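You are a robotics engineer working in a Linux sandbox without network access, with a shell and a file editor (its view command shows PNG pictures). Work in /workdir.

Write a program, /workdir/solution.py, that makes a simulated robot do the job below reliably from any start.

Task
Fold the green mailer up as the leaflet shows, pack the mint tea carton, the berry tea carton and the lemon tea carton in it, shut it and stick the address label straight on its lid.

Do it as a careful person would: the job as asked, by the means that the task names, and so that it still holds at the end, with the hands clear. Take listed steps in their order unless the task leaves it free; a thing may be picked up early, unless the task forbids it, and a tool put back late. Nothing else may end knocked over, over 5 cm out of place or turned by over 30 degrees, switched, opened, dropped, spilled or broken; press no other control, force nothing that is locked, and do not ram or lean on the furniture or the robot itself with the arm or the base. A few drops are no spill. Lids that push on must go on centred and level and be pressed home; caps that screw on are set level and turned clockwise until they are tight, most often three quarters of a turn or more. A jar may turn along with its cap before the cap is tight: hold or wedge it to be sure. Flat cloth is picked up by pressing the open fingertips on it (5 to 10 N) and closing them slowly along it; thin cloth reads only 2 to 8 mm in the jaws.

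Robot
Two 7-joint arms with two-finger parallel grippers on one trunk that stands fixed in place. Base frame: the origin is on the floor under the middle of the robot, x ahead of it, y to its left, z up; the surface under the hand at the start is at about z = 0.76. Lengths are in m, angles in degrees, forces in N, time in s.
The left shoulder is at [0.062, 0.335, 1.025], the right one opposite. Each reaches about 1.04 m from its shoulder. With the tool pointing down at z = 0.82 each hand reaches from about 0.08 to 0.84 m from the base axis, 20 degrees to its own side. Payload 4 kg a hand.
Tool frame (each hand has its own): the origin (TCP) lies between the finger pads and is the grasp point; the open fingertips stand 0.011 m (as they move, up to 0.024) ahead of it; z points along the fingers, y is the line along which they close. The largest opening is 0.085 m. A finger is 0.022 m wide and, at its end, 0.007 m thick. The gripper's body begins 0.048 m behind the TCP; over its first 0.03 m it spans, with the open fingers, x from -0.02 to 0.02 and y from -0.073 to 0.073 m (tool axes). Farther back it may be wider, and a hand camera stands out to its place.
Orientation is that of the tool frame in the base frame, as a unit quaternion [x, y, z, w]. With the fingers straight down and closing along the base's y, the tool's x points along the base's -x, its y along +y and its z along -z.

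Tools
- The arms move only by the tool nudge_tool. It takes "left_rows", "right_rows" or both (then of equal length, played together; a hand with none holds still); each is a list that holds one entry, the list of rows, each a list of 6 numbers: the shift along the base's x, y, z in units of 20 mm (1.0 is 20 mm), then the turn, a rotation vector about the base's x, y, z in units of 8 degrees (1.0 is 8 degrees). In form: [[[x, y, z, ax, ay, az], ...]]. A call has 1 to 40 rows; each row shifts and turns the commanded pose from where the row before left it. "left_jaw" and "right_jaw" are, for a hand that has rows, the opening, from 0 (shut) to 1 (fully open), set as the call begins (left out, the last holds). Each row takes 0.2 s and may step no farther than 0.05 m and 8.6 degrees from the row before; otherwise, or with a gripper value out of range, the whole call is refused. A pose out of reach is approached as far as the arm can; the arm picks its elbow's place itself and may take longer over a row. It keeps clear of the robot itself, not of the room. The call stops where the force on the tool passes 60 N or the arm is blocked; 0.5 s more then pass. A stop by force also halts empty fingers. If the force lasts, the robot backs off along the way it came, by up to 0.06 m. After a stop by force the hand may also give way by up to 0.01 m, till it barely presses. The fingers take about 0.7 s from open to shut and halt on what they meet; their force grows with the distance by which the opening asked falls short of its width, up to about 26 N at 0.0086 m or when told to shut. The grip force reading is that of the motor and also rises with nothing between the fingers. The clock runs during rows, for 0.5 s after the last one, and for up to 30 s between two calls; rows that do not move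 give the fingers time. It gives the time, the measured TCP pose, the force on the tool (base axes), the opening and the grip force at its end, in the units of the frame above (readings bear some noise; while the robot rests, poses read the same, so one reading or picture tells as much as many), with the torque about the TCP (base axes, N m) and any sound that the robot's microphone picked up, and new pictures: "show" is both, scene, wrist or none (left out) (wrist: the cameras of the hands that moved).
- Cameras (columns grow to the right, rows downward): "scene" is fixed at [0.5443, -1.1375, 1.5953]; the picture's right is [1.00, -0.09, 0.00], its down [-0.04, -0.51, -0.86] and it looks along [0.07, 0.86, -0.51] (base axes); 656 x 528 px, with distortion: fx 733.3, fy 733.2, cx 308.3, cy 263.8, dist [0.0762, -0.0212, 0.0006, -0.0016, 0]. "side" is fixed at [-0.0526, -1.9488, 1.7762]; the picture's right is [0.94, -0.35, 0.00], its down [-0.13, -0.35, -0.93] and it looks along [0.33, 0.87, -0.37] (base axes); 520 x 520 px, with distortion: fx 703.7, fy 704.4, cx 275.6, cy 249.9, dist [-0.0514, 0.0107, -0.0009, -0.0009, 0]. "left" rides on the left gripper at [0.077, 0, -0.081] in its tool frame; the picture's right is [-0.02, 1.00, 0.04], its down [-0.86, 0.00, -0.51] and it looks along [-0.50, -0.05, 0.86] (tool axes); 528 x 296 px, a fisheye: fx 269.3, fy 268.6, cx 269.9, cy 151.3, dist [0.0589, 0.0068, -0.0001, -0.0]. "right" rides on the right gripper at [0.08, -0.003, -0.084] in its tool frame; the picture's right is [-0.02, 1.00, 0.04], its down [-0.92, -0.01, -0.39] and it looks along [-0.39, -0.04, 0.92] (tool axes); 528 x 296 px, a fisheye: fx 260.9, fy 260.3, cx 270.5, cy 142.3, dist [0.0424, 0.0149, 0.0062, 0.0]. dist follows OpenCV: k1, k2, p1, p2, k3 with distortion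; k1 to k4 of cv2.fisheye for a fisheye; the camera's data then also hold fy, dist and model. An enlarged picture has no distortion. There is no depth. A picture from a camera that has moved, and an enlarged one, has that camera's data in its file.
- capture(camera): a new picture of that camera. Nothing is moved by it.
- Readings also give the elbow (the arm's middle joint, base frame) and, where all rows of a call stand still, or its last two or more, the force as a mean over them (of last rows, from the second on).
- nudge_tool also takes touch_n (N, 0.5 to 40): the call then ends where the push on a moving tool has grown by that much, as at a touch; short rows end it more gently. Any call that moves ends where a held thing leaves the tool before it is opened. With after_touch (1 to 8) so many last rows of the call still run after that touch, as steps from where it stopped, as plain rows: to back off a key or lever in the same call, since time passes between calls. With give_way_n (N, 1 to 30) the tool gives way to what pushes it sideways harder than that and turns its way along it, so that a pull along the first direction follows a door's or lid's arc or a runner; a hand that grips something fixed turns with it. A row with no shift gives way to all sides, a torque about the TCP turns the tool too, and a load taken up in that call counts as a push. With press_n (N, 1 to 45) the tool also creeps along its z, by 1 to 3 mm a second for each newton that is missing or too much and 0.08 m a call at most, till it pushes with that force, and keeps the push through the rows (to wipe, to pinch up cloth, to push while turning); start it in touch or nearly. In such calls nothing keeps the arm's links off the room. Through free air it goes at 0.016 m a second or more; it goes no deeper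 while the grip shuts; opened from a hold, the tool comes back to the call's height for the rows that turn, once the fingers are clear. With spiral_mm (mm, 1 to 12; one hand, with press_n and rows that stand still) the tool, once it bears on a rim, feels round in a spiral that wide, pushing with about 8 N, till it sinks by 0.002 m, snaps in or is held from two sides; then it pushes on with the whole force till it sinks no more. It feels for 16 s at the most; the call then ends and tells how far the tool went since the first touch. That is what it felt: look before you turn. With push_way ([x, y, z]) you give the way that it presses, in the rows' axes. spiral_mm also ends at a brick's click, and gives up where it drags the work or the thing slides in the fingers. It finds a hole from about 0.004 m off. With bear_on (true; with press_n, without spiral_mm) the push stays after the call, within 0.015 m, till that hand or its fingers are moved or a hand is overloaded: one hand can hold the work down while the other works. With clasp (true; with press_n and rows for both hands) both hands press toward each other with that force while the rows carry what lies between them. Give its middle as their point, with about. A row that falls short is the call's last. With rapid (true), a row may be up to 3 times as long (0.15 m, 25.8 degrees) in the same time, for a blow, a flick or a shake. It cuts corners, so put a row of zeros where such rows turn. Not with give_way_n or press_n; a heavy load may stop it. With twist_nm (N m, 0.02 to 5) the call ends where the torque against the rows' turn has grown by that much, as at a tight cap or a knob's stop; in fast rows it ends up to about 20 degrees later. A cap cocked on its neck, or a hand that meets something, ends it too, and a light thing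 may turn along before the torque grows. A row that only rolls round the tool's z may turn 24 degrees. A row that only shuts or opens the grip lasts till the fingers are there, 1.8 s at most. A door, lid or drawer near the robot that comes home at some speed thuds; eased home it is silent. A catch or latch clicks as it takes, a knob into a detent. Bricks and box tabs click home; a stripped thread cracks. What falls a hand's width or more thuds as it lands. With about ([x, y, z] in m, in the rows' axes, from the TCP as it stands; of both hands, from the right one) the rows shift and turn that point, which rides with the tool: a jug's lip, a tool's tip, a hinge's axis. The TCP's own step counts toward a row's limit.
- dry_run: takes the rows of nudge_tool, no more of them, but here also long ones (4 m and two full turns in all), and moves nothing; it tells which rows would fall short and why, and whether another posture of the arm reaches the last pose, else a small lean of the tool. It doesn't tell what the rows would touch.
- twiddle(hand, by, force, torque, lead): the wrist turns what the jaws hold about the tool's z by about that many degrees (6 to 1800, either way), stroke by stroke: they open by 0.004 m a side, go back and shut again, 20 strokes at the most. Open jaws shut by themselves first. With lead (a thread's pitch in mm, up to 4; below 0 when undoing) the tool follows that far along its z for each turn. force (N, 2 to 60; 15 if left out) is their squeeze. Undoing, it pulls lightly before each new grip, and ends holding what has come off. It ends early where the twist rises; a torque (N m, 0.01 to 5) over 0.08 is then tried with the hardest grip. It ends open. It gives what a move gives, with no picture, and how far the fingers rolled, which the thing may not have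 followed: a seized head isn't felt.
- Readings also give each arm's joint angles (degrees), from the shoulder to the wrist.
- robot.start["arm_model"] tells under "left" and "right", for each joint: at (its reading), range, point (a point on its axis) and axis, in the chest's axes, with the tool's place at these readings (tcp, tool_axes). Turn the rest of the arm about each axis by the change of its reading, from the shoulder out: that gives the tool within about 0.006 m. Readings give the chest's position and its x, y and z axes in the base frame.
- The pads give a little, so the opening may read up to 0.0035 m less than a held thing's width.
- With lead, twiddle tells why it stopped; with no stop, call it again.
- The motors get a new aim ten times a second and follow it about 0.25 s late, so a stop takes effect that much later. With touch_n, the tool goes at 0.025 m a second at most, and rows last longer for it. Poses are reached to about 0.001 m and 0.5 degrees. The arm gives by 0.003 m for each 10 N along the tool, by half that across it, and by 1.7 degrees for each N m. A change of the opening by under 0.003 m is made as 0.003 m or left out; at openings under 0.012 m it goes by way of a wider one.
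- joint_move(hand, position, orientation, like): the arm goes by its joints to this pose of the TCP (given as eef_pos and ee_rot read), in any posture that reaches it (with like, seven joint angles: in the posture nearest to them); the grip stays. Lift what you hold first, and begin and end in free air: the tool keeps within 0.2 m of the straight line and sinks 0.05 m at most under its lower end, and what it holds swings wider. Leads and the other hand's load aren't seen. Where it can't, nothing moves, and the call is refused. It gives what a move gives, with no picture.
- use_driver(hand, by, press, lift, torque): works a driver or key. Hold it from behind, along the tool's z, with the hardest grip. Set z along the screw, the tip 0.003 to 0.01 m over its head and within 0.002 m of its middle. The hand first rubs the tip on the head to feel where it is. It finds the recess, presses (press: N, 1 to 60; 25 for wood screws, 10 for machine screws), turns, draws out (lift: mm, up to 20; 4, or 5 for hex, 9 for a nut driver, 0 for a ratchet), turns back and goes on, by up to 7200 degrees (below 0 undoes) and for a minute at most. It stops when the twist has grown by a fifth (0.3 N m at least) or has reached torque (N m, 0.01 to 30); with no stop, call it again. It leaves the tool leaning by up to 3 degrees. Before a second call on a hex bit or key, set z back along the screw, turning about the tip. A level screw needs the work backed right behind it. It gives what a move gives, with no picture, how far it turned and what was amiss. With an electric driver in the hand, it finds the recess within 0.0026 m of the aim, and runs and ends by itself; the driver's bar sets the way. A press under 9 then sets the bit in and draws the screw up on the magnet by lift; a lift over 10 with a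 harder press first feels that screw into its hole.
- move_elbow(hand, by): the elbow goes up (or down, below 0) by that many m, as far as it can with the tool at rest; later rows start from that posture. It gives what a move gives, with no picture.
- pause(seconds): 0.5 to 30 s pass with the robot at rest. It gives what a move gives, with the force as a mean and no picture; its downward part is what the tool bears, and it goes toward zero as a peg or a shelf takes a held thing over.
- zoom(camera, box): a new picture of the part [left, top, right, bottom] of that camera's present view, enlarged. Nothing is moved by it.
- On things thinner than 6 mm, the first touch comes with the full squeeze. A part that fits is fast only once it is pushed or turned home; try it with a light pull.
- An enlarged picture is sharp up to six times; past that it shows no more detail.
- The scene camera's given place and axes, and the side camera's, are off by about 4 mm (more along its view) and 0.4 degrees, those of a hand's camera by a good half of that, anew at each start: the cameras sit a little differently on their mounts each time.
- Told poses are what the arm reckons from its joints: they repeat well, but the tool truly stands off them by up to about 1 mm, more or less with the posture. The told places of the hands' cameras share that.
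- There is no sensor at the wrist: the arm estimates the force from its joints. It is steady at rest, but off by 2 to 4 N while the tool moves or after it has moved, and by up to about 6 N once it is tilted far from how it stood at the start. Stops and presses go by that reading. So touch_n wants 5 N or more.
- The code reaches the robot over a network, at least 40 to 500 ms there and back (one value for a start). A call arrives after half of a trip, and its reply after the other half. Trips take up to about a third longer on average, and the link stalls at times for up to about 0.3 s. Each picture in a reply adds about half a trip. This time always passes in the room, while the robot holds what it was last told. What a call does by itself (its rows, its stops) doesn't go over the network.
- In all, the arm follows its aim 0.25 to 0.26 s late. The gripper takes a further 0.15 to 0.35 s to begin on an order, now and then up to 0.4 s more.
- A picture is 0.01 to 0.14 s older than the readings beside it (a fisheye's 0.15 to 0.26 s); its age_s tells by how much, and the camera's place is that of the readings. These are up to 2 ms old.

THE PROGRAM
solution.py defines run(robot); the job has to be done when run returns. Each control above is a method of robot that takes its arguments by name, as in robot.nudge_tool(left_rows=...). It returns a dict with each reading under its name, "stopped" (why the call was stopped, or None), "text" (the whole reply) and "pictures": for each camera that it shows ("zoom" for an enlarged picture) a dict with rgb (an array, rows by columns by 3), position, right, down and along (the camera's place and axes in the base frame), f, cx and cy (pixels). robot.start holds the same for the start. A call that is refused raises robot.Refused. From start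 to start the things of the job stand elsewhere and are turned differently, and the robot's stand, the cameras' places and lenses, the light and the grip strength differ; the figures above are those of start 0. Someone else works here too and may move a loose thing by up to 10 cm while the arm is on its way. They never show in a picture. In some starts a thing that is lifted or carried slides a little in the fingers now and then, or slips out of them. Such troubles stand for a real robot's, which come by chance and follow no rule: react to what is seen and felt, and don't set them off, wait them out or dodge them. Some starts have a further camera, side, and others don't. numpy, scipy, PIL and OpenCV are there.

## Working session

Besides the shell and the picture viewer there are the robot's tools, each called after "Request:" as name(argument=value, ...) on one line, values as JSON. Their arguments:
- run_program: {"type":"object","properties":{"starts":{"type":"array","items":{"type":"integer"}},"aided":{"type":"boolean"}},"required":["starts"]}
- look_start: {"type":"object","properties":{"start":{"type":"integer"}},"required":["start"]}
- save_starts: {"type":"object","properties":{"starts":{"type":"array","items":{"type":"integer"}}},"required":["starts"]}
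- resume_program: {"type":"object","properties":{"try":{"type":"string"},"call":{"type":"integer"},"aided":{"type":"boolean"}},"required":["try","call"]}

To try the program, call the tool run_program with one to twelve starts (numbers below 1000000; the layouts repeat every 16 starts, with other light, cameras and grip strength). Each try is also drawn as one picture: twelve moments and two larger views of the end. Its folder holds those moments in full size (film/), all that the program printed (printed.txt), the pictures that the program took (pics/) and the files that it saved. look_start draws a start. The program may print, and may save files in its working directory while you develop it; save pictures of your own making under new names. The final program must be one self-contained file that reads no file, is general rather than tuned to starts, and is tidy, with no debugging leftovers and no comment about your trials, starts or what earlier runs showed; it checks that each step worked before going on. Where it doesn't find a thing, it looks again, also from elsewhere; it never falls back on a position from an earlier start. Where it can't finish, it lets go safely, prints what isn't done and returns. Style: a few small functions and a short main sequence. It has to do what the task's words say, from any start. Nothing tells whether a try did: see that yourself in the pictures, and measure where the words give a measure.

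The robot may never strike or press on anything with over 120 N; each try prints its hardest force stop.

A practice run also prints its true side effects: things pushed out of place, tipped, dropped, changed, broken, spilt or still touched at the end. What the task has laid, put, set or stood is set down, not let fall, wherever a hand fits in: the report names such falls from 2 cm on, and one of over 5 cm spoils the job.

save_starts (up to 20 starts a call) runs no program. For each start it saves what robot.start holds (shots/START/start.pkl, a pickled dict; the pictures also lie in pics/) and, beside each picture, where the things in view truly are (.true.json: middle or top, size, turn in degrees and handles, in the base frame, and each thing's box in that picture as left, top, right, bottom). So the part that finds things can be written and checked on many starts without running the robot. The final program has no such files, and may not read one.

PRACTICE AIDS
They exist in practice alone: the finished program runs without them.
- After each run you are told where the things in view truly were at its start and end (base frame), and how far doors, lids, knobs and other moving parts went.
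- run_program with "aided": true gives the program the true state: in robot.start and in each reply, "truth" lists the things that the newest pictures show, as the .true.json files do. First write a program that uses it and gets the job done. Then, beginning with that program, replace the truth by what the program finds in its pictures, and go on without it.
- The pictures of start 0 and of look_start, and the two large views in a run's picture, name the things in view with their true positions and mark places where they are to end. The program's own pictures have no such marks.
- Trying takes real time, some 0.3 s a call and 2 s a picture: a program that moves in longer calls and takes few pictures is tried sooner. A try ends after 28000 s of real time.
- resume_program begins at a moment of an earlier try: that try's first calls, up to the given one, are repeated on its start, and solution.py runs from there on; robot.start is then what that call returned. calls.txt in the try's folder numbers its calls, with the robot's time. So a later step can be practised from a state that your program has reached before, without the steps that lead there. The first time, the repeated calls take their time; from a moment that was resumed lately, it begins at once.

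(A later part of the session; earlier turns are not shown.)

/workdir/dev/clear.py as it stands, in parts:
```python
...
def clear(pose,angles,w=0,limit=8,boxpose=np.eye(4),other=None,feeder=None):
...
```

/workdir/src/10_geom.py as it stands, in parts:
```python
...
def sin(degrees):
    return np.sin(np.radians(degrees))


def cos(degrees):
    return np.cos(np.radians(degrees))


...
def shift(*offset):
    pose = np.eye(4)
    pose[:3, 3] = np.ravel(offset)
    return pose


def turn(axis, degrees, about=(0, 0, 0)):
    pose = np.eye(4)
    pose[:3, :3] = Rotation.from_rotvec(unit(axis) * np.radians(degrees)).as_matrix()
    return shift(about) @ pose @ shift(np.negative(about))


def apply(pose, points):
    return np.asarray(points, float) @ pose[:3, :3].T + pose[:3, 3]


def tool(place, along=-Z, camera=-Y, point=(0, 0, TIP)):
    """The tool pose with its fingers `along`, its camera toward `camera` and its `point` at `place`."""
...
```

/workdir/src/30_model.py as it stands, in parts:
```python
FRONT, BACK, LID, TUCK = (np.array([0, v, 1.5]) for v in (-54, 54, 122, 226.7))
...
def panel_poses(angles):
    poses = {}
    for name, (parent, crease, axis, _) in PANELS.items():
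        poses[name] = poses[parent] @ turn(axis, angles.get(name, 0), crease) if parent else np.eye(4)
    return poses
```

```bash
cd /workdir && cat src/10_geom.py src/20_arms.py src/30_model.py
```

```text
import cv2
import numpy as np
from scipy.spatial.transform import Rotation

LEFT, RIGHT = -1, 1
NAME = {LEFT: "left", RIGHT: "right"}
X, Y, Z = np.eye(3)
TIP = 24.0


def sin(degrees):
    return np.sin(np.radians(degrees))


def cos(degrees):
    return np.cos(np.radians(degrees))


def unit(vector):
    return np.asarray(vector, float) / np.linalg.norm(vector)


def shift(*offset):
    pose = np.eye(4)
    pose[:3, 3] = np.ravel(offset)
    return pose


def turn(axis, degrees, about=(0, 0, 0)):
    pose = np.eye(4)
    pose[:3, :3] = Rotation.from_rotvec(unit(axis) * np.radians(degrees)).as_matrix()
    return shift(about) @ pose @ shift(np.negative(about))


def apply(pose, points):
    return np.asarray(points, float) @ pose[:3, :3].T + pose[:3, 3]


def tool(place, along=-Z, camera=-Y, point=(0, 0, TIP)):
    """The tool pose with its fingers `along`, its camera toward `camera` and its `point` at `place`."""
    z = unit(along)
    x = unit(camera - z * np.dot(camera, z))
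    pose = np.eye(4)
    pose[:3, :3] = np.column_stack([x, np.cross(z, x), z])
    return shift(place) @ pose @ shift(np.negative(point))


def leaning(toward, degrees):
    """The direction of the fingers of a hand that leans `toward` a level direction."""
    return -unit(toward) * sin(degrees) - Z * cos(degrees)


def steps(first, last, size):
    return np.linspace(first, last, int(np.ceil(abs(last - first) / size)) + 1)




class Unfinished(Exception):
    """A step that could not be done."""


DOWN = Rotation.from_matrix(tool((0, 0, 0), camera=X)[:3, :3])


def lean_and_heading(pose, hand):
    """Splits a tool's turn into its lean and the heading of its camera, taken within the range of the wrist."""
    axis = np.cross(-Z, pose[:3, 2])
    lean = axis / (np.linalg.norm(axis) + 1e-9) * np.arccos(np.clip(-pose[2, 2], -1, 1))
    x, y, _ = Rotation.from_rotvec(-lean).apply(pose[:3, 0])
    middle = 35 * hand
    return np.r_[lean, np.radians((np.degrees(np.arctan2(y, x)) - middle + 180) % 360 - 180 + middle)]


class Arms:
    """Both arms, moved along lists of tool poses."""

    def __init__(self, robot):
        self.robot = robot
        self.reading = robot.start
        self.aim = {hand: self.pose(hand) for hand in NAME}

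    def pose(self, hand):
        pose = shift(np.multiply(self.reading[NAME[hand] + "_eef_pos"], 1000))
        pose[:3, :3] = Rotation.from_quat(self.reading[NAME[hand] + "_ee_rot"]).as_matrix()
        return pose

    def force(self, hand):
        return np.array(self.reading[NAME[hand] + "_contact_force"])

    def opening(self, hand):
        return self.reading[NAME[hand] + "_gripper_width"] * 1000

    def rows(self, paths, stride):
        rows, here = {hand: [] for hand in paths}, dict(self.aim)
        for index in range(max(map(len, paths.values()))):
            legs = {}
            for hand, path in paths.items():
                goal = path[min(index, len(path) - 1)]
                spin = Rotation.from_matrix(goal[:3, :3] @ here[hand][:3, :3].T).as_rotvec(degrees=True)
                legs[hand] = np.r_[(goal[:3, 3] - here[hand][:3, 3]) / 20, spin / 8]
                here[hand] = goal
            length = max(max(np.linalg.norm(leg[:3]) * 20 / stride, np.linalg.norm(leg[3:])) for leg in legs.values())
            count = max(1, int(np.ceil(length - 1e-6)))
            for hand, leg in legs.items():
                rows[hand] += [(leg / count).tolist()] * count
        return rows

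    def move_both(self, paths, stride=30, jaw=None, loaded=False, **options):
        """Follows the paths together; returns why the motion stopped early, or None.

        The rows start from the measured pose, or from the last aim where the hand is `loaded` on purpose."""
        if not loaded:
            self.aim.update({hand: self.pose(hand) for hand in paths})
        rows = self.rows(paths, stride)
        for first in range(0, len(next(iter(rows.values()))), 40):
            orders = {NAME[hand] + "_rows": [rows[hand][first:first + 40]] for hand in rows}
            if jaw is not None and first == 0:
                orders.update({NAME[hand] + "_jaw": float(min(jaw / 85, 1)) for hand in rows})
            self.reading = self.robot.nudge_tool(**orders, **options)
            if "out of reach" in self.reading["text"]:
                raise Unfinished("a hand could not reach its place")
            if self.reading["stopped"]:
                break
        lost = self.reading["stopped"] or "press_n" in options
        self.aim.update({hand: self.pose(hand) if lost else path[-1] for hand, path in paths.items()})
        return self.reading["stopped"]

    def move(self, hand, path, **options):
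        return self.move_both({hand: list(path)}, **options)

    def route(self, hand, goal, height):
        """The way to a pose: up to `height`, across while the wrist turns within its range, and down."""
        start = self.pose(hand)
        ends = np.array([np.r_[lean_and_heading(pose, hand), pose[:2, 3], max(pose[2, 3], height)] for pose in (start, goal)])
        count = max(np.linalg.norm(np.diff(ends[:, :4], axis=0)) / 0.13, np.linalg.norm(np.diff(ends[:, 4:], axis=0)) / 30)
        path = []
        for state in np.linspace(*ends, int(count) + 2):
            path.append(shift(state[4:]))
            path[-1][:3, :3] = (Rotation.from_rotvec(state[:3]) * Rotation.from_rotvec(state[3] * Z) * DOWN).as_matrix()
        return path + [goal]

    def grip(self, hand, opening):
        self.move(hand, [self.aim[hand]], jaw=opening, loaded=True)
        return self.opening(hand)

    def wait(self, seconds):
        self.reading = self.robot.pause(seconds=seconds)


FRONT, BACK, LID, TUCK = (np.array([0, v, 1.5]) for v in (-54, 54, 122, 226.7))


def mirrored(half):
    return half + [(-u, v) for u, v in half[::-1]]


def blank():
    """The mailer's panels as they lie flat: name -> (parent, point on the crease, its axis, outline)."""
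    panels = {
        "base": (None, None, None, mirrored([(88.2, -54), (88.2, 54)])),
        "front": ("base", FRONT, -X, mirrored([(0, -111.5), (7, -114.5), (10, -121.5), (86.3, -121.5), (86.3, -54)])),
        "back": ("base", BACK, X, mirrored([(86.3, 54), (86.3, 122)])),
        "lid": ("back", LID, X, mirrored([(78, 122), (78, 226.7)])),
        "tuck": ("lid", TUCK, X, mirrored([(72.7, 226.7), (72.7, 268), (69.8, 279), (61.7, 287), (50.7, 290)])),
    }
    sides = {
        "front ear": ("front", 84.8, [(84.8, -57), (135, -57), (135, -104.5), (110, -118), (84.8, -120)]),
        "back ear": ("back", 84.8, [(84.8, 57), (135, 57), (135, 104.5), (110, 118), (84.8, 120)]),
        "outer": ("base", 88.2, [(88.2, -55.5), (156.3, -55.5), (156.3, 55.5), (88.2, 55.5)]),
        "top": ("outer", 156.3, [(156.3, -52), (163, -52), (163, 52), (156.3, 52)]),
        "inner": ("top", 163, [(163, -51.5), (229, -48.3), (229, 48.3), (163, 51.5)]),
        "wing": ("lid", 76.6, [(76.6, 125), (95, 130), (108, 137), (120, 148), (136, 169), (136, 199.5), (76.6, 221)]),
    }
    for side in NAME:
        for name, (parent, crease, outline) in sides.items():
            parent = parent if parent in panels else (parent, side)
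            panels[name, side] = (parent, (side * crease, 0, 1.5), -side * Y, [(side * u, v) for u, v in outline])
    return panels


PANELS = blank()


def panel_poses(angles):
    poses = {}
    for name, (parent, crease, axis, _) in PANELS.items():
        poses[name] = poses[parent] @ turn(axis, angles.get(name, 0), crease) if parent else np.eye(4)
    return poses
```

```bash
cd /workdir && cat src/50_fold.py dev/x1.py dev/dbg.py mk.sh see.sh last.sh
```

```text
def go(hand, path, **options):
    return arms.move(hand, [box.pose @ pose for pose in path], **options)


def travel(hand, pose, height=130, **options):
    return arms.move(hand, arms.route(hand, box.pose @ pose, box.pose[2, 3] + height), **options)


def local(hand):
    return np.linalg.inv(box.pose) @ arms.pose(hand)


def back_off(hand, distance=60, **options):
    arms.move(hand, [arms.pose(hand) @ shift(0, 0, -distance)], **options)


def rise(hand, distance=60, **options):
    arms.move(hand, [shift(0, 0, distance) @ arms.pose(hand)], **options)


def hold_down(hand, u, v, force=35):
    pose = tool((u, v, 6), leaning((hand, 0, 0), 28), Y, (0, 6.5 * hand, TIP))
    travel(hand, pose @ shift(0, 0, -30), jaw=0)
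    go(hand, [pose])
    shoulder = unit([62 - arms.aim[hand][0, 3], -335 * hand - arms.aim[hand][1, 3], 0])
    arms.move(hand, [arms.pose(hand)] * 8, press_n=force, push_way=unit(0.35 * shoulder - Z).tolist(), bear_on=True)


def lift_front_edge(hand):
    """Lifts the flat front wall a little, by the friction of a fingertip on its cut edge."""
    corner = (0, 6.5 * hand, TIP)
    at = lambda place: tool(place, -Z, -hand * X, corner)
    start = np.array([hand * 25, -128.5, 0])
    travel(hand, at(start + 7 * Z), jaw=0)
    go(hand, [at(start - 5 * Z)], stride=1, touch_n=6)
    start[2] = apply(local(hand), corner)[2] + 0.5
    go(hand, [at(start + Y)] * 2)
    go(hand, [at(start + 18 * Y)], stride=1, touch_n=6)
    start[1] = apply(local(hand), corner)[1] + 5.5
    note('touch', start)
    go(hand, [at(start)] + [at(apply(turn(-X, a, FRONT), start)) for a in range(45)], loaded=True)
    note('lifted')
    go(hand, [shift(0, -28, 8) @ local(hand)], loaded=True)
    note('let go')


def push_front_wall(hand, top=140):
    def at(angle, radius=52):
        place = apply(turn(-X, angle, FRONT), (hand * 25, -54 - radius, 0))
        return tool(place, leaning(-Y, np.interp(angle, [40, 110], [45, 15])), -hand * X, (0, 6.5 * hand, TIP))
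    go(hand, [at(14, 100)] + [at(a, r) for a, r in ((13, 80), (18, 62))] + [at(a) for a in steps(30, 120, 10)], stride=10); note('120')
    go(hand, [at(a) for a in steps(122, top + 8, 2)], touch_n=15); note('over')
    arms.wait(8); note('held')
    go(hand, [at(a) for a in steps(125, 55, 10)] + [at(55, 95)]); note('free')


def front_grip(hand, angle=88, lean=0):
    flat = tool((hand * 40, -54 - 52, 1.5), (-hand * sin(lean), cos(lean), 0), -hand * X, (0, 0, 0))
    return turn(-X, angle, FRONT) @ flat


def take(hand, grip, opening=45, distance=60):
    travel(hand, grip @ shift(0, 0, -distance), height=170, jaw=opening)
    go(hand, [grip], stride=15)
    arms.grip(hand, 0); note('taken')


def let_go(hand, distance=60):
    arms.grip(hand, 45)
    back_off(hand, distance)


def lid_grip(hand, wall=90, lid=-35, rise=0):
    flat = tool((hand * (91 - 0.2 * rise), 180 + rise, 1.5), (-hand * cos(rise), -sin(rise), 0), Y, (0, 0, 0))
    return turn(X, wall, BACK) @ turn(X, lid, LID) @ flat


def rolled(hand, angle, reach=232):
    """The blank tipped up on the side of `hand`, about the end of its other side."""
    return turn(-hand * Y, angle, (-hand * reach, 0, 0))


def both(paths, **options):
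    return arms.move_both({hand: [box.pose @ pose for pose in path] for hand, path in paths.items()}, **options)


def fold_back_wall(hand):
    def chain(roll, sag, wall, lid, front):
        return {hand: rolled(hand, roll) @ turn(-X, sag, FRONT) @ lid_grip(hand, wall, lid), -hand: rolled(hand, roll) @ front_grip(-hand, front)}

    def follow(first, last, count, **options):
        poses = [chain(*state) for state in np.linspace(first, last, count)]
        return both({side: [pose[side] for pose in poses] for side in NAME}, **options)

    up, half, upright, over, rest = (24, 10.5, 1, 1, 88), (0, 0, 62, -20, 92), (0, 0, 115, -35, 84), (0, 0, 150, -62, 84), (0, 0, 90, -35, 88)
    go(-hand, [rolled(hand, a) @ front_grip(-hand) for a in steps(0, 24, 3)]); note('rolled')
    travel(hand, chain(*up)[hand] @ shift(0, 0, -90), jaw=70); note('beside')
    go(hand, [chain(*up)[hand]], stride=15)
    arms.grip(hand, 0); note('lid held')
    bent = (17, 4, 35, -20, 100)
    follow(up, bent, 8); note('bent')
    follow(bent, half, 12); note('half')
    follow(half, upright, 14); note('upright')
    follow(upright, over, 16, touch_n=15); note('over', arms.force(hand))
    arms.wait(8)
    follow(upright, rest, 8); note('rest')
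    box.pose[0, 3] = 535
    both({side: [pose] for side, pose in chain(*rest).items()}, stride=8)
    bear_down(hand)
    let_go(-hand)


def bear_down(hand):
    arms.move(hand, [shift(0, 0, -12) @ arms.pose(hand)], stride=1, touch_n=6)
    arms.move(hand, [shift(0, 0, -3) @ arms.pose(hand)]); note('borne', arms.force(hand))


def fold_back_ear(hand):
    at = lambda u, v, z, lean: tool((hand * u, v, z), leaning(hand * X, lean) + 0.2 * Y, -hand * X)
    travel(hand, at(160, 30, 30, 25), jaw=0)
    go(hand, [at(160, 92, 30, 25), at(130, 92, 30, 25)], stride=15)
    sweep = [(130, 62, 30, 25), (120, 36, 32, 18), (100, 18, 36, 8), (75, 14, 40, 0), (54, 29, 40, 0)]
    go(hand, [at(*p) for p in sweep], stride=8); note('ear')
    arms.wait(7)
    go(hand, [at(75, 14, 40, 0), at(125, 14, 40, 0)], stride=10); note('free')


def fold_front_ear(hand):
    at = lambda u, v: turn(X, 12, FRONT) @ tool((hand * u, v, 38), leaning(hand * X, 10), Y)
    travel(hand, at(122, -90), jaw=0)
    go(hand, [at(*p) for p in [(122, -62), (118, -38), (102, -20), (75, -16), (57, -20), (50, -27)]], stride=8); note('ear')
    arms.wait(7)
    go(hand, [at(57, -20), at(75, -16), at(125, -16)], stride=10); note('free')


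def raise_side(hand, reach):
    held = local(-hand)
    hinge = (hand * 88.2, 0, 1.5)
    at = lambda a, v=-34: tool(apply(turn(-hand * Y, a, hinge), (hand * 136, v, -13)), leaning(-Y, 30), hand * X)
    tip = np.degrees(80 / (reach + 140))
    travel(hand, at(35, -80), jaw=0)
    go(-hand, [rolled(hand, a, reach) @ held for a in steps(0, tip, 3)]); note('rolled')
    go(hand, [at(35)], stride=15); note('under')
    go(-hand, [rolled(hand, a, reach) @ held for a in steps(tip, 0, 2)]); note('down')
    go(hand, [at(a) for a in steps(35, 94, 8)]); note('up')
    arms.wait(6)
    go(hand, [at(a) for a in steps(94, 40, 12)] + [at(40, -80)]); note('free')


def roll_in(hand):
    def at(u, z, lean, opening):
        return tool((hand * u, 0, z), leaning(hand * X, lean) + 0.15 * Y, Y, (0, -hand * (opening / 2 + 3), TIP))
    travel(hand, at(205, 88, 25, 0), height=160, jaw=0)
    for p in [(150, 95, 25), (110, 108, 25), (72, 112, 20)]:
        go(hand, [at(*p, 0)], stride=10); note(p)
    arms.grip(hand, 50); note('open')
    for p in [(46, 95, 20), (46, 75, 20), (46, 55, 12), (48, 35, 3)]:
        go(hand, [at(*p, 50)], stride=6); note(p)
        if p[1] == 55: snap('hem')
    go(hand, [at(84.8 - 28, 25, 0, 50)], stride=5); note('centred')
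    arms.grip(hand, 0); note('pinched'); snap('pinched')


def fold_ears():
    fold_back_ear(RIGHT)
    take(RIGHT, lid_grip(RIGHT, rise=25), distance=90)
    bear_down(RIGHT)
    let_go(LEFT, 90)
    fold_back_ear(LEFT)
    take(LEFT, front_grip(LEFT, 78, 38))
    let_go(RIGHT, 90); locate()
    fold_front_ear(RIGHT)
    take(RIGHT, front_grip(RIGHT, 78, 38))
    let_go(LEFT)
    fold_front_ear(LEFT)


def raise_sides():
    raise_side(LEFT, 232)
    take(LEFT, front_grip(LEFT, 78, 38))
    let_go(RIGHT)
    raise_side(RIGHT, 90)


def roll_in_sides():
    box.pose = shift(515, 0, box.pose[2, 3]) @ turn(Z, -95)
    rise(RIGHT, 120)
    go(LEFT, [front_grip(LEFT, 78, 38)], stride=8)
    allparts(); b, l = ALL['green mailer back wall']['now'], ALL['green mailer lid']['now']
    take(RIGHT, lid_grip(RIGHT, b, l, 20), 80, 90)
    both({RIGHT: [lid_grip(RIGHT, *s, 20) for s in np.linspace((b, l), (90, -35), 8)], LEFT: [front_grip(LEFT, a, 38) for a in np.linspace(78, 91, 8)]}); note('square')
    bear_down(RIGHT)
    let_go(LEFT); locate()
    roll_in(LEFT)
def main():
    hold_down(LEFT, 0, 35)
    lift_front_edge(RIGHT)
    push_front_wall(RIGHT)
    rise(LEFT, 150); go(LEFT, [shift(-280, -50, 120) @ local(LEFT)]); locate()
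    take(RIGHT, front_grip(RIGHT))
    fold_back_wall(LEFT); locate()
    fold_ears()
    raise_sides()
    roll_in_sides()
    arms.grip(LEFT, 40); note('open'); allparts()
import pickle, time
from PIL import Image
np.set_printoptions(precision=1, suppress=True, linewidth=200)
LOG = open('log.txt', 'w')
SHORT = {'front wall': 'F', 'back wall': 'B', 'lid': 'lid', 'tuck flap': 'tuck'}
for _s in ('left', 'right'):
    for _a, _b in (('front ear', 'fe'), ('back ear', 'be'), ('outer wall', 'o'), ('wall top', 't'), ('inner wall', 'i'), ('lid wing', 'w')):
        SHORT[_s + ' ' + _a] = _s[0].upper() + _b
N0 = 0
class Spy:
    def __init__(s, robot):
        s.r = robot; s.start = robot.start; s.Refused = robot.Refused; s.n = N0; s.last = robot.start; s.hand = 'right'
        s.truth = {t['name']: t for t in robot.start.get('truth', [])}; s.cams = dict(robot.start.get('pictures') or {})
    def __getattr__(s, name):
        def call(**kw):
            r = getattr(s.r, name)(**kw); s.n += 1
            if 'truth' in r: s.truth = {t['name']: t for t in r['truth']}
            if 'clock' in r: s.last = r
            for h in ('left', 'right'):
                if h + '_rows' in kw: s.hand = h
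            if name not in ('zoom', 'capture'):
                extra = [l[:150] for l in r['text'].split('\n') if not l.startswith(('left_', 'right_', 'left j', 'right j', 'chest', 'clock')) and 'as much as was asked' not in l]
                if extra: log('   !', s.n, name, extra)
            return r
        return call
def log(*a): print(*a, file=LOG, flush=True)
def parts(d):
    return ' '.join(f"{SHORT.get(k[13:], k)}={t['now']:.0f}" for k, t in sorted(d.items()) if 'now' in t and abs(t['now']) > 1.5)
def boxerr():
    m = spy.truth.get('green mailer')
    if not m or getattr(box, 'pose', None) is None: return ''
    p = apply(np.linalg.inv(box.pose), np.multiply(m['centre'], 1000))
    return f"box({p[0]:.0f},{p[1]:.0f},{p[2]:.0f},{(m['yaw'] - np.degrees(np.arctan2(box.pose[1, 0], box.pose[0, 0])) + 180) % 360 - 180:.0f},t{m['tilt']})"
def note(*a):
    h = spy.hand; r = spy.last
    R = box.pose[:3, :3] if getattr(box, 'pose', None) is not None else np.eye(3)
    k = LEFT if h == 'left' else RIGHT
    e = R.T @ (arms.pose(k) - arms.aim[k])[:3, 3]
    f = lambda v: '(' + ','.join(f'{x:.0f}' for x in v) + ')'
    log(f"#{spy.n} {r['clock']:.0f}s", *a, h[0], 'F' + f(R.T @ r[h + '_contact_force']), 'e' + f(e), f"w{r[h + '_gripper_width'] * 1000:.1f}", boxerr(), parts(spy.truth))
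    if np.linalg.norm(r[h + '_contact_force'][:2]) > LIMIT: raise Unfinished('force')
LIMIT = 11
def keep(name, p):
    Image.fromarray(p['rgb']).save(name + '.png'); pickle.dump((p, {k: v for k, v in spy.last.items() if k != 'pictures'}, spy.truth), open(name + '.pkl', 'wb'))
def snap(name, size=380, at=(0, 20, 80), cam='scene', world=None):
    pic = spy.cams.get(cam) or spy.capture(camera=cam)['pictures'][cam]
    spy.cams[cam] = pic
    P = (apply(box.pose, at) if world is None else np.asarray(world)) / 1000; d = P - pic['position']; z = d @ pic['along']
    c = np.array([pic['cx'] + pic['f'] * (d @ pic['right']) / z, pic['cy'] + pic['f'] * (d @ pic['down']) / z]); h = size / 2000 * pic['f'] / z
    H, W = pic['rgb'].shape[:2]; hw = h * W / H
    r = spy.zoom(camera=cam, box=[int(max(0, c[0] - hw)), int(max(0, c[1] - h)), int(min(W, c[0] + hw)), int(min(H, c[1] + h))])
    im = r['pictures']['zoom']['rgb'].copy(); cv2.putText(im, f'{spy.n} {name}', (5, 25), 0, 0.9, (255, 0, 0), 2)
    Image.fromarray(im).save(f's{spy.n:03d}_{name}.png')
    allparts()
def allparts(cams=None):
    d = {}; cams = cams or ('scene', 'left' if spy.hand == 'right' else 'right', spy.hand)
    for c in cams:
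        spy.capture(camera=c); d.update(spy.truth)
    ALL.update(d); log('      all:', parts(d))
ALL = {}
class Box: pose = None
def true_pose():
    m = spy.truth['green mailer']
    ax = [t['axis'] for k, t in spy.truth.items() if k.endswith('right outer wall')]
    return shift(m['centre'][0] * 1000, m['centre'][1] * 1000, m['foot_top_z'][0] * 1000) @ turn(Z, m['yaw'])
def setup(robot):
    global spy, arms, box
    spy = Spy(robot); arms = Arms(spy); box = Box()
    if 'green mailer' not in spy.truth: spy.capture(camera='scene')
    box.pose = true_pose()

def run(robot):
    import traceback
    setup(robot)
    try: main()
    except Exception: log(traceback.format_exc()[-300:])
    hush()
def hush():
    try: spy.r.zoom(camera='scene', box=[0, 0, 40, 32])
    except Exception: pass

def locate(hand=None):
    allparts(); note('locate'); z = box.pose[2, 3]; box.pose = true_pose(); box.pose[2, 3] = z
#!/bin/bash
cd /workdir; cat src/*.py dev/dbg.py dev/$1.py > solution.py; python3 -m py_compile solution.py
#!/bin/bash
cd $(/workdir/last.sh ${3:-1} | head -1); cat log.txt; ls s[0-9]*.png >/dev/null 2>&1 && python3 /workdir/mont.py /workdir/pics/a.png ${1:-3} ${2:-0.6} s[0-9]*.png
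#!/bin/bash
ls -d /workdir/runs/* | tail -${1:-1}
```

```bash
cd /workdir && cat dev/clear.py dev/fake.py dev/cam.py; cat /tmp/t.py; ls runs | tail -5; cat runs/021*/log.txt | head -70
```

```text
import glob
for f in ['10_geom','20_arms','30_model']: exec(open(f'/workdir/src/{f}.py').read())
np.set_printoptions(precision=0,suppress=True)
def prism(poly,x0,x1,d=2.5):
    poly=np.array(poly,float); P=[]
    for a,b in zip(poly,np.roll(poly,-1,0)):
        for t in np.linspace(0,1,int(np.linalg.norm(b-a)/d)+2):
            for x in steps(x0,x1,d*2): P.append([x,*(a+(b-a)*t)])
    lo,hi=poly.min(0),poly.max(0)
    for y in steps(lo[0],hi[0],d*1.5):
        for z in steps(lo[1],hi[1],d*1.5):
            if cv2.pointPolygonTest(poly.astype(np.float32),(y,z),False)>0: P+=[[x0,y,z],[x1,y,z]]
    return np.array(P)
def bx(x0,x1,y,z0,z1): return prism([(-y,z0),(y,z0),(y,z1),(-y,z1)],x0,x1,3)
def cyl(r,z0,z1): return np.array([[r*cos(a),r*sin(a),z] for a in range(0,360,6) for z in steps(z0,z1,4)])
_c={}
def gripper(w):
    if w in _c: return _c[w]
    h=w/2; dz=np.interp(w,[0,30,51,70,85],[0,-0.5,-3,-8,-13]); k=np.interp(w,[0,50,85],[62,69,73])
    f={'pad':prism([(h,-13+dz),(h+6.5,-13+dz),(h+6.5,24+dz),(h,24+dz)],-11,11),
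       'finger':prism([(h+6.5,-15+dz),(h+13,-15+dz),(h+13,17+dz),(h+6.5,17+dz)],-7,7),
       'knuckle':prism([(h+4,-13+dz),(h+13,-13+dz),(h+28,-21+dz),(h+33,-24+dz),(k,-65+dz),(k-7,-80+dz),(37,-103),(10,-103),(10,-55)],-14,14),
       'link':prism([(h+2,-20+dz),(h+16,-20+dz),(24,-80),(6,-80)],-19.5,19.5)}
    g={n:np.vstack([p,p*[1,-1,1]]) for n,p in f.items()}
    g.update(palm=bx(-20,20,30,-103,-48),body=np.vstack([cyl(37.5,-150,-103),cyl(46,-330,-150)]),camera=bx(64,98,17,-116,-82),smallbox=bx(-60,-37,20,-130,-92),vision=bx(30,77,48,-170,-135))
    _c[w]=g; return g
def polydist(P,poly):
    a=np.array(poly,float); b=np.roll(a,-1,0); d=b-a
    t=np.clip(((P[:,None]-a)*d).sum(-1)/((d*d).sum(-1)+1e-9),0,1); D=np.linalg.norm(P[:,None]-a-t[...,None]*d,axis=-1).min(1)
    cr=((a[:,1]>P[:,None,1])!=(b[:,1]>P[:,None,1]))&(P[:,None,0]<a[:,0]+d[:,0]*(P[:,None,1]-a[:,1])/(d[:,1]+1e-12))
    return np.where(cr.sum(1)%2,-D,D)
def nm(n): return n if isinstance(n,str) else 'LxR'[n[1]+1]+' '+n[0]
def clear(pose,angles,w=0,limit=8,boxpose=np.eye(4),other=None,feeder=None):
    out={}
    def rec(k,d,part):
        if d<min(limit,out.get(k,(99,))[0]): out[k]=(d,part)
    for part,pts in gripper(w).items():
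        W=apply(pose,pts); rec('table',W[:,2].min(),part)
        if feeder: rec('feeder',np.maximum(feeder-W[:,0],W[:,2]-76).min(),part)
        for n,T in panel_poses(angles).items():
            Q=apply(np.linalg.inv(boxpose@T),W); h=np.abs(Q[:,2]-1.5)-1.5; m=h<limit
            if not m.any(): continue
            d=polydist(Q[m,:2],PANELS[n][3]); hh=h[m]
            rec(nm(n),np.where(hh<0.3,d,np.hypot(np.maximum(d,0),hh)).min(),part)
        if other:
            from scipy.spatial import cKDTree
            key=other[0].tobytes()
            if key not in _c: _c[key]=cKDTree(apply(other[0],np.vstack(list(gripper(other[1]).values()))[::3]))
            rec("OTHER",_c[key].query(W[::3],distance_upper_bound=40)[0].min()-15,part)
    return ', '.join(f'{k}:{d:.0f}({p})' for k,(d,p) in out.items())
"""offline run of the fold code with a kinematic fake robot; prints clearances along all paths"""
exec(open('/workdir/dev/clear.py').read()); exec(open('/workdir/src/50_fold.py').read())
class Box: pass
box=Box(); box.pose=shift(550,0,760)@turn(Z,-90); A={}; LIM=6; IGN=[]
class Fake(Arms):
    def __init__(s): s.aim={h:tool((400,-250*h,1050),camera=-X) for h in NAME}; s.w={h:0 for h in NAME}
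    def pose(s,h): return s.aim[h]
    def force(s,h): return np.zeros(3)
    def opening(s,h): return s.w[h]
    def wait(s,t): pass
    def move_both(s,paths,stride=30,jaw=None,**o):
        import inspect
        who=[f.function+':'+str(f.lineno) for f in inspect.stack()[1:6] if f.function not in('move','go','both','grip','<module>')][:2]
        for h,p in paths.items():
            if jaw is not None: s.w[h]=jaw
            last=None; I=np.linalg.inv(box.pose); worst={}
            for q in p:
                n=int(np.linalg.norm(q[:3,3]-s.aim[h][:3,3])/12)+1
                for t in np.arange(1,n+1)/n:
                    P=q.copy(); P[:3,3]=s.aim[h][:3,3]*(1-t)+q[:3,3]*t
                    r=clear(I@P,A,s.w[h],LIM,other=(I@s.aim[-h],s.w[-h]),feeder=240 if h>0 else None)
                    d=np.linalg.norm(apply(P,(0,0,-309))-[62,-335*h,1025])
                    if not 265<d<715: r+=f', reach:{min(d-245,735-d):.0f}(d{d:.0f})'
                    for e in filter(None,r.split(', ')):
                        k,v=e.split(':'); x=float(v.split('(')[0])
                        if x<worst.get(k,(99,))[0]: worst[k]=(x,v+str(apply(I@P,(0,0,24))))
                s.aim[h]=q
            if worst: print(NAME[h][0],*who,{k:v[1] for k,v in worst.items()})
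arms=Fake()
def note(*a): pass
snap=locate=allparts=note
import numpy as np, cv2
def project(pic, pts):
    pts=np.asarray(pts,float)
    d=pts-np.asarray(pic['position'])
    x,y,z=d@np.asarray(pic['right']),d@np.asarray(pic['down']),d@np.asarray(pic['along'])
    k=pic.get('dist'); model=pic.get('model')
    if model=='fisheye':
        r=np.hypot(x,y)+1e-12; t=np.arctan2(r,z)
        s=t*(1+k[0]*t**2+k[1]*t**4+k[2]*t**6+k[3]*t**8)/r
        a,b=x*s,y*s
    else:
        z=np.maximum(z,1e-6); a,b=x/z,y/z
        if k is not None and len(k):
            r2=a*a+b*b; g=1+k[0]*r2+k[1]*r2**2+k[4]*r2**3
            a,b=a*g+2*k[2]*a*b+k[3]*(r2+2*a*a), b*g+k[2]*(r2+2*b*b)+2*k[3]*a*b
    return np.stack([pic['f']*a+pic['cx'],pic.get('fy',pic['f'])*b+pic['cy']],-1)
def rect(pic,o,eu,ev,ur,vr,res):
    us=np.arange(ur[0],ur[1],res); vs=np.arange(vr[1],vr[0],-res)
    U,V=np.meshgrid(us,vs)
    P=np.asarray(o)+U[...,None]*np.asarray(eu)+V[...,None]*np.asarray(ev)
    px=project(pic,P).astype(np.float32)
    return cv2.remap(pic['rgb'],px[...,0],px[...,1],cv2.INTER_CUBIC)
def grid(im,ur,vr,res,step=0.01,lab=0.02):
    im=im.copy(); ov=im.copy()
    for u in np.arange(np.ceil(ur[0]/step),ur[1]/step)*step:
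        x=int(round((u-ur[0])/res)); cv2.line(ov,(x,0),(x,im.shape[0]),(255,255,255),1)
    for v in np.arange(np.ceil(vr[0]/step),vr[1]/step)*step:
        y=int(round((vr[1]-v)/res)); cv2.line(ov,(0,y),(im.shape[1],y),(255,255,255),1)
    im=cv2.addWeighted(im,.75,ov,.25,0)
    for u in np.arange(np.ceil(ur[0]/lab),ur[1]/lab)*lab:
        x=int(round((u-ur[0])/res)); cv2.putText(im,str(int(round(u*1000))),(x-8,12),0,.4,(255,0,0),1)
    for v in np.arange(np.ceil(vr[0]/lab),vr[1]/lab)*lab:
        y=int(round((vr[1]-v)/res)); cv2.putText(im,str(int(round(v*1000))),(0,y+4),0,.4,(255,0,0),1)
    return im
exec(open('/workdir/dev/fake.py').read())
A.update({'front':84,'back':90,'lid':-35})
arms.aim[LEFT]=box.pose@lid_grip(LEFT); arms.aim[RIGHT]=box.pose@front_grip(RIGHT)@shift(0,0,-60)
def after(name,f):
    g=globals()[name]
    def w(hand,*a): g(hand,*a); A.update(f(hand))
    globals()[name]=w
after('fold_back_ear',lambda h:{('back ear',h):90}); after('fold_front_ear',lambda h:{('front ear',h):90,'back':72,'lid':-25}); after('raise_side',lambda h:{('outer',h):53})
fold_ears(); raise_sides()
take(RIGHT, lid_grip(RIGHT,72,-25,25), 80, 90); A.update(back=90,lid=-35); arms.aim[RIGHT]=box.pose@lid_grip(RIGHT,rise=25)
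let_go(LEFT); roll_in(LEFT)
017_start4
018_start4
019_start4
020_start4
021_start4
#7 24s touch [  25.  -115.1    1.3] r F(-1,-3,-1) e(0,0,0) w0.0 box(0,0,2,0,t0) 
#9 35s lifted r F(-2,-10,3) e(0,-5,1) w0.0 box(0,1,2,0,t0) F=40
#10 36s let go r F(-2,0,-0) e(1,1,0) w0.0 box(0,1,2,0,t0) F=16
#11 46s 120 r F(1,-4,0) e(0,-1,0) w0.0 box(-1,2,2,0,t0) F=116
#12 49s over r F(3,-6,8) e(0,-1,3) w0.0 box(-1,2,2,0,t0) F=141 Lfe=-12 Rfe=-12
#13 58s held r F(3,-5,7) e(-0,-0,3) w0.0 box(-1,2,2,0,t0) F=142 Lfe=-16 Rfe=-16
#14 61s free r F(-2,1,-1) e(-1,1,-3) w0.0 box(-1,2,2,0,t0) F=84 Lfe=-3 Rfe=-3
      all: F=84 Lfe=-3 Rfe=-3
#19 66s locate l F(-0,-1,-2) e(-1,-0,-1) w0.0 box(-4,-2,2,0,t0) F=84 Lfe=-3 Rfe=-3
#22 74s taken r F(-1,-1,-1) e(0,1,0) w2.9 box(0,0,2,0,t0) F=88 Lfe=-3 Rfe=-3
#23 77s rolled r F(-4,1,-2) e(-0,0,1) w2.9 box(17,-1,87,0,t26) F=78 Lfe=-3 Rfe=-4 Ri=2 Ro=4 Rt=2
#24 81s beside l F(0,-2,-2) e(0,1,-0) w70.5 box(17,-1,87,0,t26) F=78 Lfe=-3 Rfe=-4 Ri=2 Ro=4 Rt=2
#26 85s lid held l F(0,-2,-3) e(-0,-1,0) w2.9 box(17,-1,87,0,t26) F=78 Lfe=-3 Rfe=-5 Ro=4 Rt=2
#27 88s bent r F(-0,-2,-2) e(-0,-3,-1) w2.9 box(13,-5,76,0,t19) B=2 F=109 Rfe=-4
#28 91s half r F(3,-9,1) e(1,-4,1) w3.2 box(1,-6,7,1,t6) B=42 F=99 lid=-5 Rfe=-4
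#29 95s upright r F(4,-6,2) e(1,2,0) w2.9 box(1,3,2,-1,t0) B=120 F=84 Lfe=-3 lid=-39 Rfe=-4
#30 99s over [0.  0.9 0.3] r F(0,-2,-0) e(0,0,0) w3.2 box(-0,-1,2,1,t0) B=138 F=84 Lbe=-6 Lfe=-3 lid=-48 Rfe=-4
#32 111s rest r F(1,-2,2) e(1,0,0) w2.9 box(0,0,2,0,t0) B=91 F=88 lid=-37 Rfe=-4
#35 116s borne [0.1 1.3 1.2] l F(-1,0,1) e(-0,-0,3) w2.9 box(1,-2,2,0,t0) B=88 F=89 lid=-34 Rfe=-4
      all: B=88 F=84 lid=-34 Rfe=-4
#40 119s locate r F(-1,0,-1) e(-1,0,0) w44.9 box(2,-2,2,0,t0) B=88 F=84 lid=-34 Rfe=-4
#43 131s ear r F(-1,-1,2) e(0,-1,1) w0.0 box(-6,-25,2,-3,t0) B=71 F=84 Lw=2 lid=-16 Rbe=172 Rfe=-4 Rw=10
#45 141s free r F(-0,-0,0) e(-0,0,-0) w0.0 box(-5,-25,2,-3,t0) Lw=2 lid=-16 Rbe=102 Rfe=-4 Rw=10
#48 149s taken r F(-3,5,1) e(-1,0,0) w3.2 box(-5,-26,3,-2,t1) B=69 Lfe=-3 lid=-15 Rbe=102
#50 153s borne [6.  3.5 3.6] r F(-3,6,4) e(0,-0,3) w3.2 box(-4,-26,3,-2,t1) B=69 lid=-14 Rbe=102
#55 167s ear l F(3,-5,3) e(4,-4,3) w0.0 box(-8,-37,15,-5,t10) B=58 F=84 Lbe=159 Lfe=-3 Lw=136 Lo=2 lid=8 Rbe=102 Rw=-5
#57 177s free l F(1,-1,-0) e(1,0,-0) w0.0 box(-1,-38,3,0,t0) Lbe=99 Lfe=-3 Lw=86 lid=-4 Rbe=102
#60 190s taken l F(-2,0,1) e(-1,0,1) w35.2 box(2,-35,2,0,t0) B=62 F=116 Lbe=99 Lfe=-3 lid=-7 Rbe=102
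      all: B=62 F=116 Lbe=99 Lfe=-3 Lw=86 Rbe=102 Rfe=-4
#65 193s locate r F(-4,3,-2) e(0,-0,-1) w44.9 box(3,-35,2,0,t0) B=62 F=116 Lbe=99 Lfe=-3 Lw=86 Rbe=102 Rfe=-4
#67 205s ear r F(-1,1,-1) e(0,0,-0) w0.0 box(-5,5,2,7,t0) B=63 F=116 Lbe=99 Lfe=-3 Rbe=102
#69 216s free r F(-2,1,-0) e(0,-0,-0) w0.0 box(-4,6,2,7,t0) B=63 F=115 Lbe=99 Lfe=-3 Rbe=102
#72 225s taken r F(-2,2,-1) e(-0,-0,1) w0.0 box(-4,5,2,6,t0) B=63 F=115 Lbe=99 Lfe=-3 Lw=85 Rbe=102
#76 240s ear l F(-1,2,-1) e(1,-1,-1) w0.0 box(-9,40,2,-6,t0) B=63 F=84 Lbe=99 Lfe=-2 Rbe=102
#78 251s free l F(3,-1,-1) e(-1,-0,0) w0.0 box(-10,41,2,-6,t0) F=84 Lbe=99 Lfe=-2 Rbe=102
#80 258s rolled r F(-3,2,-2) e(-0,0,-0) w0.0 box(-10,41,2,-6,t0) F=84 Lfe=-2 Rbe=102
#81 260s under l F(1,-1,1) e(-0,0,-1) w0.0 box(-10,41,2,-6,t0) F=84 Lbe=99 Lfe=-2 Rbe=102
#82 262s down r F(-4,2,-1) e(-0,0,0) w0.0 box(-10,41,2,-6,t0) F=84 Lbe=99 Lfe=-2 Rbe=102
#83 265s up l F(-0,0,-1) e(0,0,-0) w0.0 box(-10,41,2,-6,t0) F=84 Lbe=99 Lfe=-2 Rbe=102
#85 274s free l F(1,-1,0) e(-0,1,1) w0.0 box(-10,41,2,-6,t0) F=84 Lfe=-2 Rbe=102
#88 286s taken l F(-1,-2,-1) e(0,-0,0) w0.0 box(-10,41,2,-6,t0) B=63 F=84 Lbe=99 Lfe=-2 Rbe=102
#92 298s rolled l F(1,-1,-2) e(-1,0,0) w0.0 box(-10,41,2,-6,t0) F=84 Lbe=99 Lfe=-2 Rbe=102
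#93 300s under r F(-1,-0,-1) e(-0,-1,0) w0.0 box(-10,41,2,-6,t0) F=84 Lbe=99 Lfe=-2 Rbe=102
#94 303s down l F(1,-0,-1) e(-0,-0,0) w0.0 box(-10,41,2,-6,t0) B=63 F=84 Lbe=99 Lfe=-2 Rbe=102
#95 306s up r F(-2,1,-1) e(-0,-1,0) w0.0 box(-30,45,2,-13,t0) B=64 F=84 Lfe=-2 Rbe=102 Rfe=-2 Rw=2
#97 315s free r F(-2,0,0) e(0,-0,-0) w0.0 box(-30,45,2,-13,t0) B=64 F=84 Lbe=99 Lfe=-2 Rbe=102 Rfe=-2
      all: B=64 F=84 Lbe=99 Lfe=-2 Rbe=102 Rfe=-2
#105 331s taken r F(-6,4,-2) e(0,1,-0) w3.2 box(-25,10,29,-8,t17) B=61 F=92 Lfe=-2 Lo=2 lid=-14 Rbe=102 Rfe=-2 Rw=-8
#106 334s square r F(-6,5,-2) e(-0,0,0) w3.6 box(-28,13,25,-14,t16) B=88 F=106 Lbe=99 Lfe=-2 lid=-16 Rbe=102 Rfe=-2 Rw=-14
#108 338s borne [ 5.2  3.4 -0.4] r F(-4,5,-0) e(-0,-1,1) w3.6 box(-32,11,21,-12,t20) B=93 F=105 Lbe=99 Lfe=-2 lid=-16 Rbe=102 Rfe=-2 Rw=-10
      all: B=88 F=94 Lbe=99 Lfe=-2 lid=-7 Rbe=102 Rfe=-2 Rw=-13
#113 341s locate l F(1,-1,-2) e(2,3,2) w45.6 box(-41,6,30,-15,t26) B=88 F=94 Lbe=99 Lfe=-2 lid=-7 Rbe=102 Rfe=-2 Rw=-13
#115 349s (150, 95, 25) l F(-1,-1,-1) e(0,-1,-0) w0.0 box(5,-14,19,5,t8) Lbe=99 Lfe=-2 Lw=85 lid=-7 Rbe=102 Rw=-6
#116 350s (110, 108, 25) l F(-0,-1,-1) e(-1,-0,0) w0.0 box(5,-14,19,5,t8) Lbe=99 Lfe=-2 Lw=85 lid=-7 Rbe=102 Rw=-6
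#117 352s (72, 112, 20) l F(1,-0,-0) e(1,0,-1) w0.0 box(5,-14,19,5,t8) B=68 Lbe=99 Lfe=-2 Lw=85 lid=-7 Rbe=102 Rw=-6
#118 354s open l F(1,1,-1) e(0,0,-0) w50.1 box(5,-15,19,5,t8) B=68 Lbe=99 Lfe=-2 Lw=85 lid=-7 Rbe=102 Rw=-6
#119 356s (46, 95, 20) l F(1,1,1) e(-0,0,-1) w50.1 box(6,-15,19,5,t8) B=68 Lbe=99 Lfe=-2 Lw=85 lid=-7 Rbe=102 Rw=-6
#120 358s (46, 75, 20) l F(1,-1,1) e(0,0,0) w50.1 box(6,-15,19,5,t8) B=68 F=84 Lbe=99 Lfe=-2 Lw=85 lid=-7 Rbe=102 Rw=-6
#121 359s (46, 55, 12) l F(-0,-0,-0) e(1,-1,0) w50.1 box(6,-15,19,6,t8) B=68 F=84 Lbe=99 Lfe=-2 Lw=85 lid=-7 Rbe=102 Rw=-6
      all: B=68 F=84 Lbe=99 Lfe=-2 Lw=85 lid=-7 Rbe=102 Rw=-6
#126 363s (48, 35, 3) l F(0,1,-0) e(-0,0,-1) w50.1 box(6,-15,19,6,t8) B=68 F=84 Lbe=99 Lfe=-2 Lw=88 lid=-7 Rbe=102 Rw=-5
#127 365s centred l F(1,2,0) e(-0,-0,0) w50.1 box(6,-15,18,6,t7) B=66 Lbe=99 Lfe=-2 Lw=86 lid=-7 Rbe=102 Rw=-5
#128 366s pinched l F(2,1,0) e(1,0,0) w2.9 box(5,-15,16,5,t5) B=64 Lbe=83 Lfe=-2 Lw=90 lid=-7 Rbe=102 Rw=-6
      all: B=64 Lbe=83 Lfe=-2 Lw=90 lid=-7 Rbe=102 Rw=-6
#133 370s open l F(1,1,-1) e(-0,0,0) w40.0 box(6,-15,16,6,t5) B=64 Lbe=83 Lfe=-2 Lw=86 lid=-7 Rbe=102 Rw=-6
      all: B=64 Lbe=83 Lfe=-2 Lw=86 lid=-7 Rbe=102 Rw=-5
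```

View /workdir/start0/pics/000_scene.png

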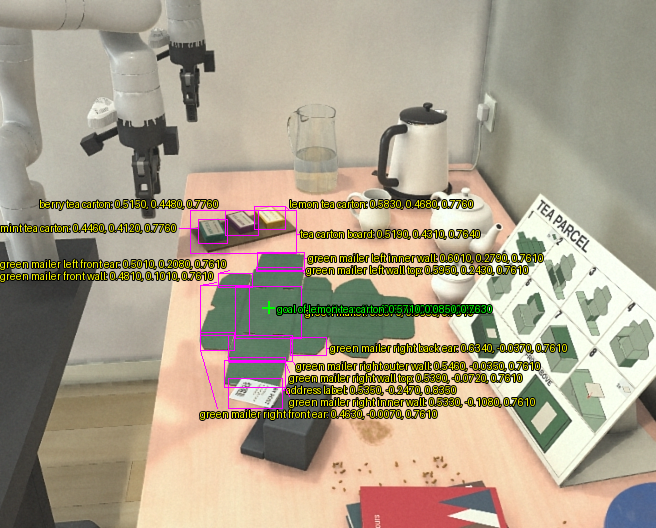

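```bash
cd /workdir
cat > /tmp/t.py <<'E'
exec(open('/workdir/dev/clear.py').read())
def front_grip(hand, angle=88, lean=0,u=40):
    flat = tool((hand * u, -54 - 52, 1.5), (-hand * sin(lean), cos(lean), 0), -hand * X, (0, 0, 0))
    return turn(-X, angle, FRONT) @ flat
def ear(hand,wall,A,lean,r=38,h=42):
    s=-1 if wall=='front' else 1
    return panel_poses(A)[wall+' ear',hand]@tool((hand*(84.8+r),s*(54+h),1.5),(-hand*sin(lean),-s*cos(lean),0),-s*hand*X)
B=shift(535,0,760)@turn(Z,-90)
def reach(P,h): return int(np.linalg.norm(apply(B@P,(0,0,-309))-[62,-335*h,1025]))
for wall,leans in(('front',(0,)),('back',(30,45,55))):
  for lean in leans:
    for e,w in ((0,50),(0,3),(30,3),(60,3),(90,3),(90,25),(120,3),(140,3),(153,3)):
        A={'front':84,'back':72,'lid':-28,(wall+' ear',-1):e}
        P=ear(-1,wall,A,lean)
        print(wall,lean,e,w,reach(P,-1),clear(P,A,w,8,other=(front_grip(1,84,38,50),3)))
print(reach(front_grip(1,84,38,50),1),reach(front_grip(1,84,0,50),1))
E
python3 /tmp/t.py
```

```text
front 0 0 50 448 
front 0 0 3 448 L front ear:-18(pad)
front 0 30 3 467 L front ear:-18(pad)
front 0 60 3 486 L front ear:-18(pad)
front 0 90 3 499 L front ear:-18(pad)
front 0 90 25 499 
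front 0 120 3 505 L front ear:-18(pad)
front 0 140 3 503 L front ear:-18(pad), front:7(finger), OTHER:4(vision)
front 0 153 3 500 front:-18(finger), L front ear:-18(pad), OTHER:-7(vision)
back 30 0 50 632 L wing:2(link)
back 30 0 3 632 L back ear:-13(pad), L wing:3(link)
back 30 30 3 543 L back ear:-13(pad)
back 30 60 3 495 L back ear:-13(pad)
back 30 90 3 514 L back ear:-13(pad)
back 30 90 25 514 
back 30 120 3 589 L back ear:-13(pad)
back 30 140 3 654 L back ear:-13(pad)
back 30 153 3 696 back:2(finger), L back ear:-13(pad), lid:2(knuckle)
back 45 0 50 613 
back 45 0 3 613 L back ear:-13(pad)
back 45 30 3 484 L back ear:-13(pad)
back 45 60 3 410 L back ear:-13(pad)
back 45 90 3 440 L back ear:-13(pad)
back 45 90 25 440 
back 45 120 3 552 L back ear:-13(pad), OTHER:-14(body)
back 45 140 3 642 L back ear:-13(pad), OTHER:-14(body)
back 45 153 3 700 back:3(finger), L back ear:-13(pad), lid:4(knuckle), OTHER:-6(smallbox)
back 55 0 50 603 
back 55 0 3 603 L back ear:-12(pad)
back 55 30 3 451 L back ear:-12(pad)
back 55 60 3 358 L back ear:-12(pad)
back 55 90 3 396 L back ear:-12(pad)
back 55 90 25 396 
back 55 120 3 532 L back ear:-12(pad), OTHER:-14(body)
back 55 140 3 637 L back ear:-12(pad), OTHER:-14(smallbox)
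back 55 153 3 702 back:2(knuckle), L back ear:-12(pad), lid:2(knuckle), OTHER:-14(smallbox)
400 485
```

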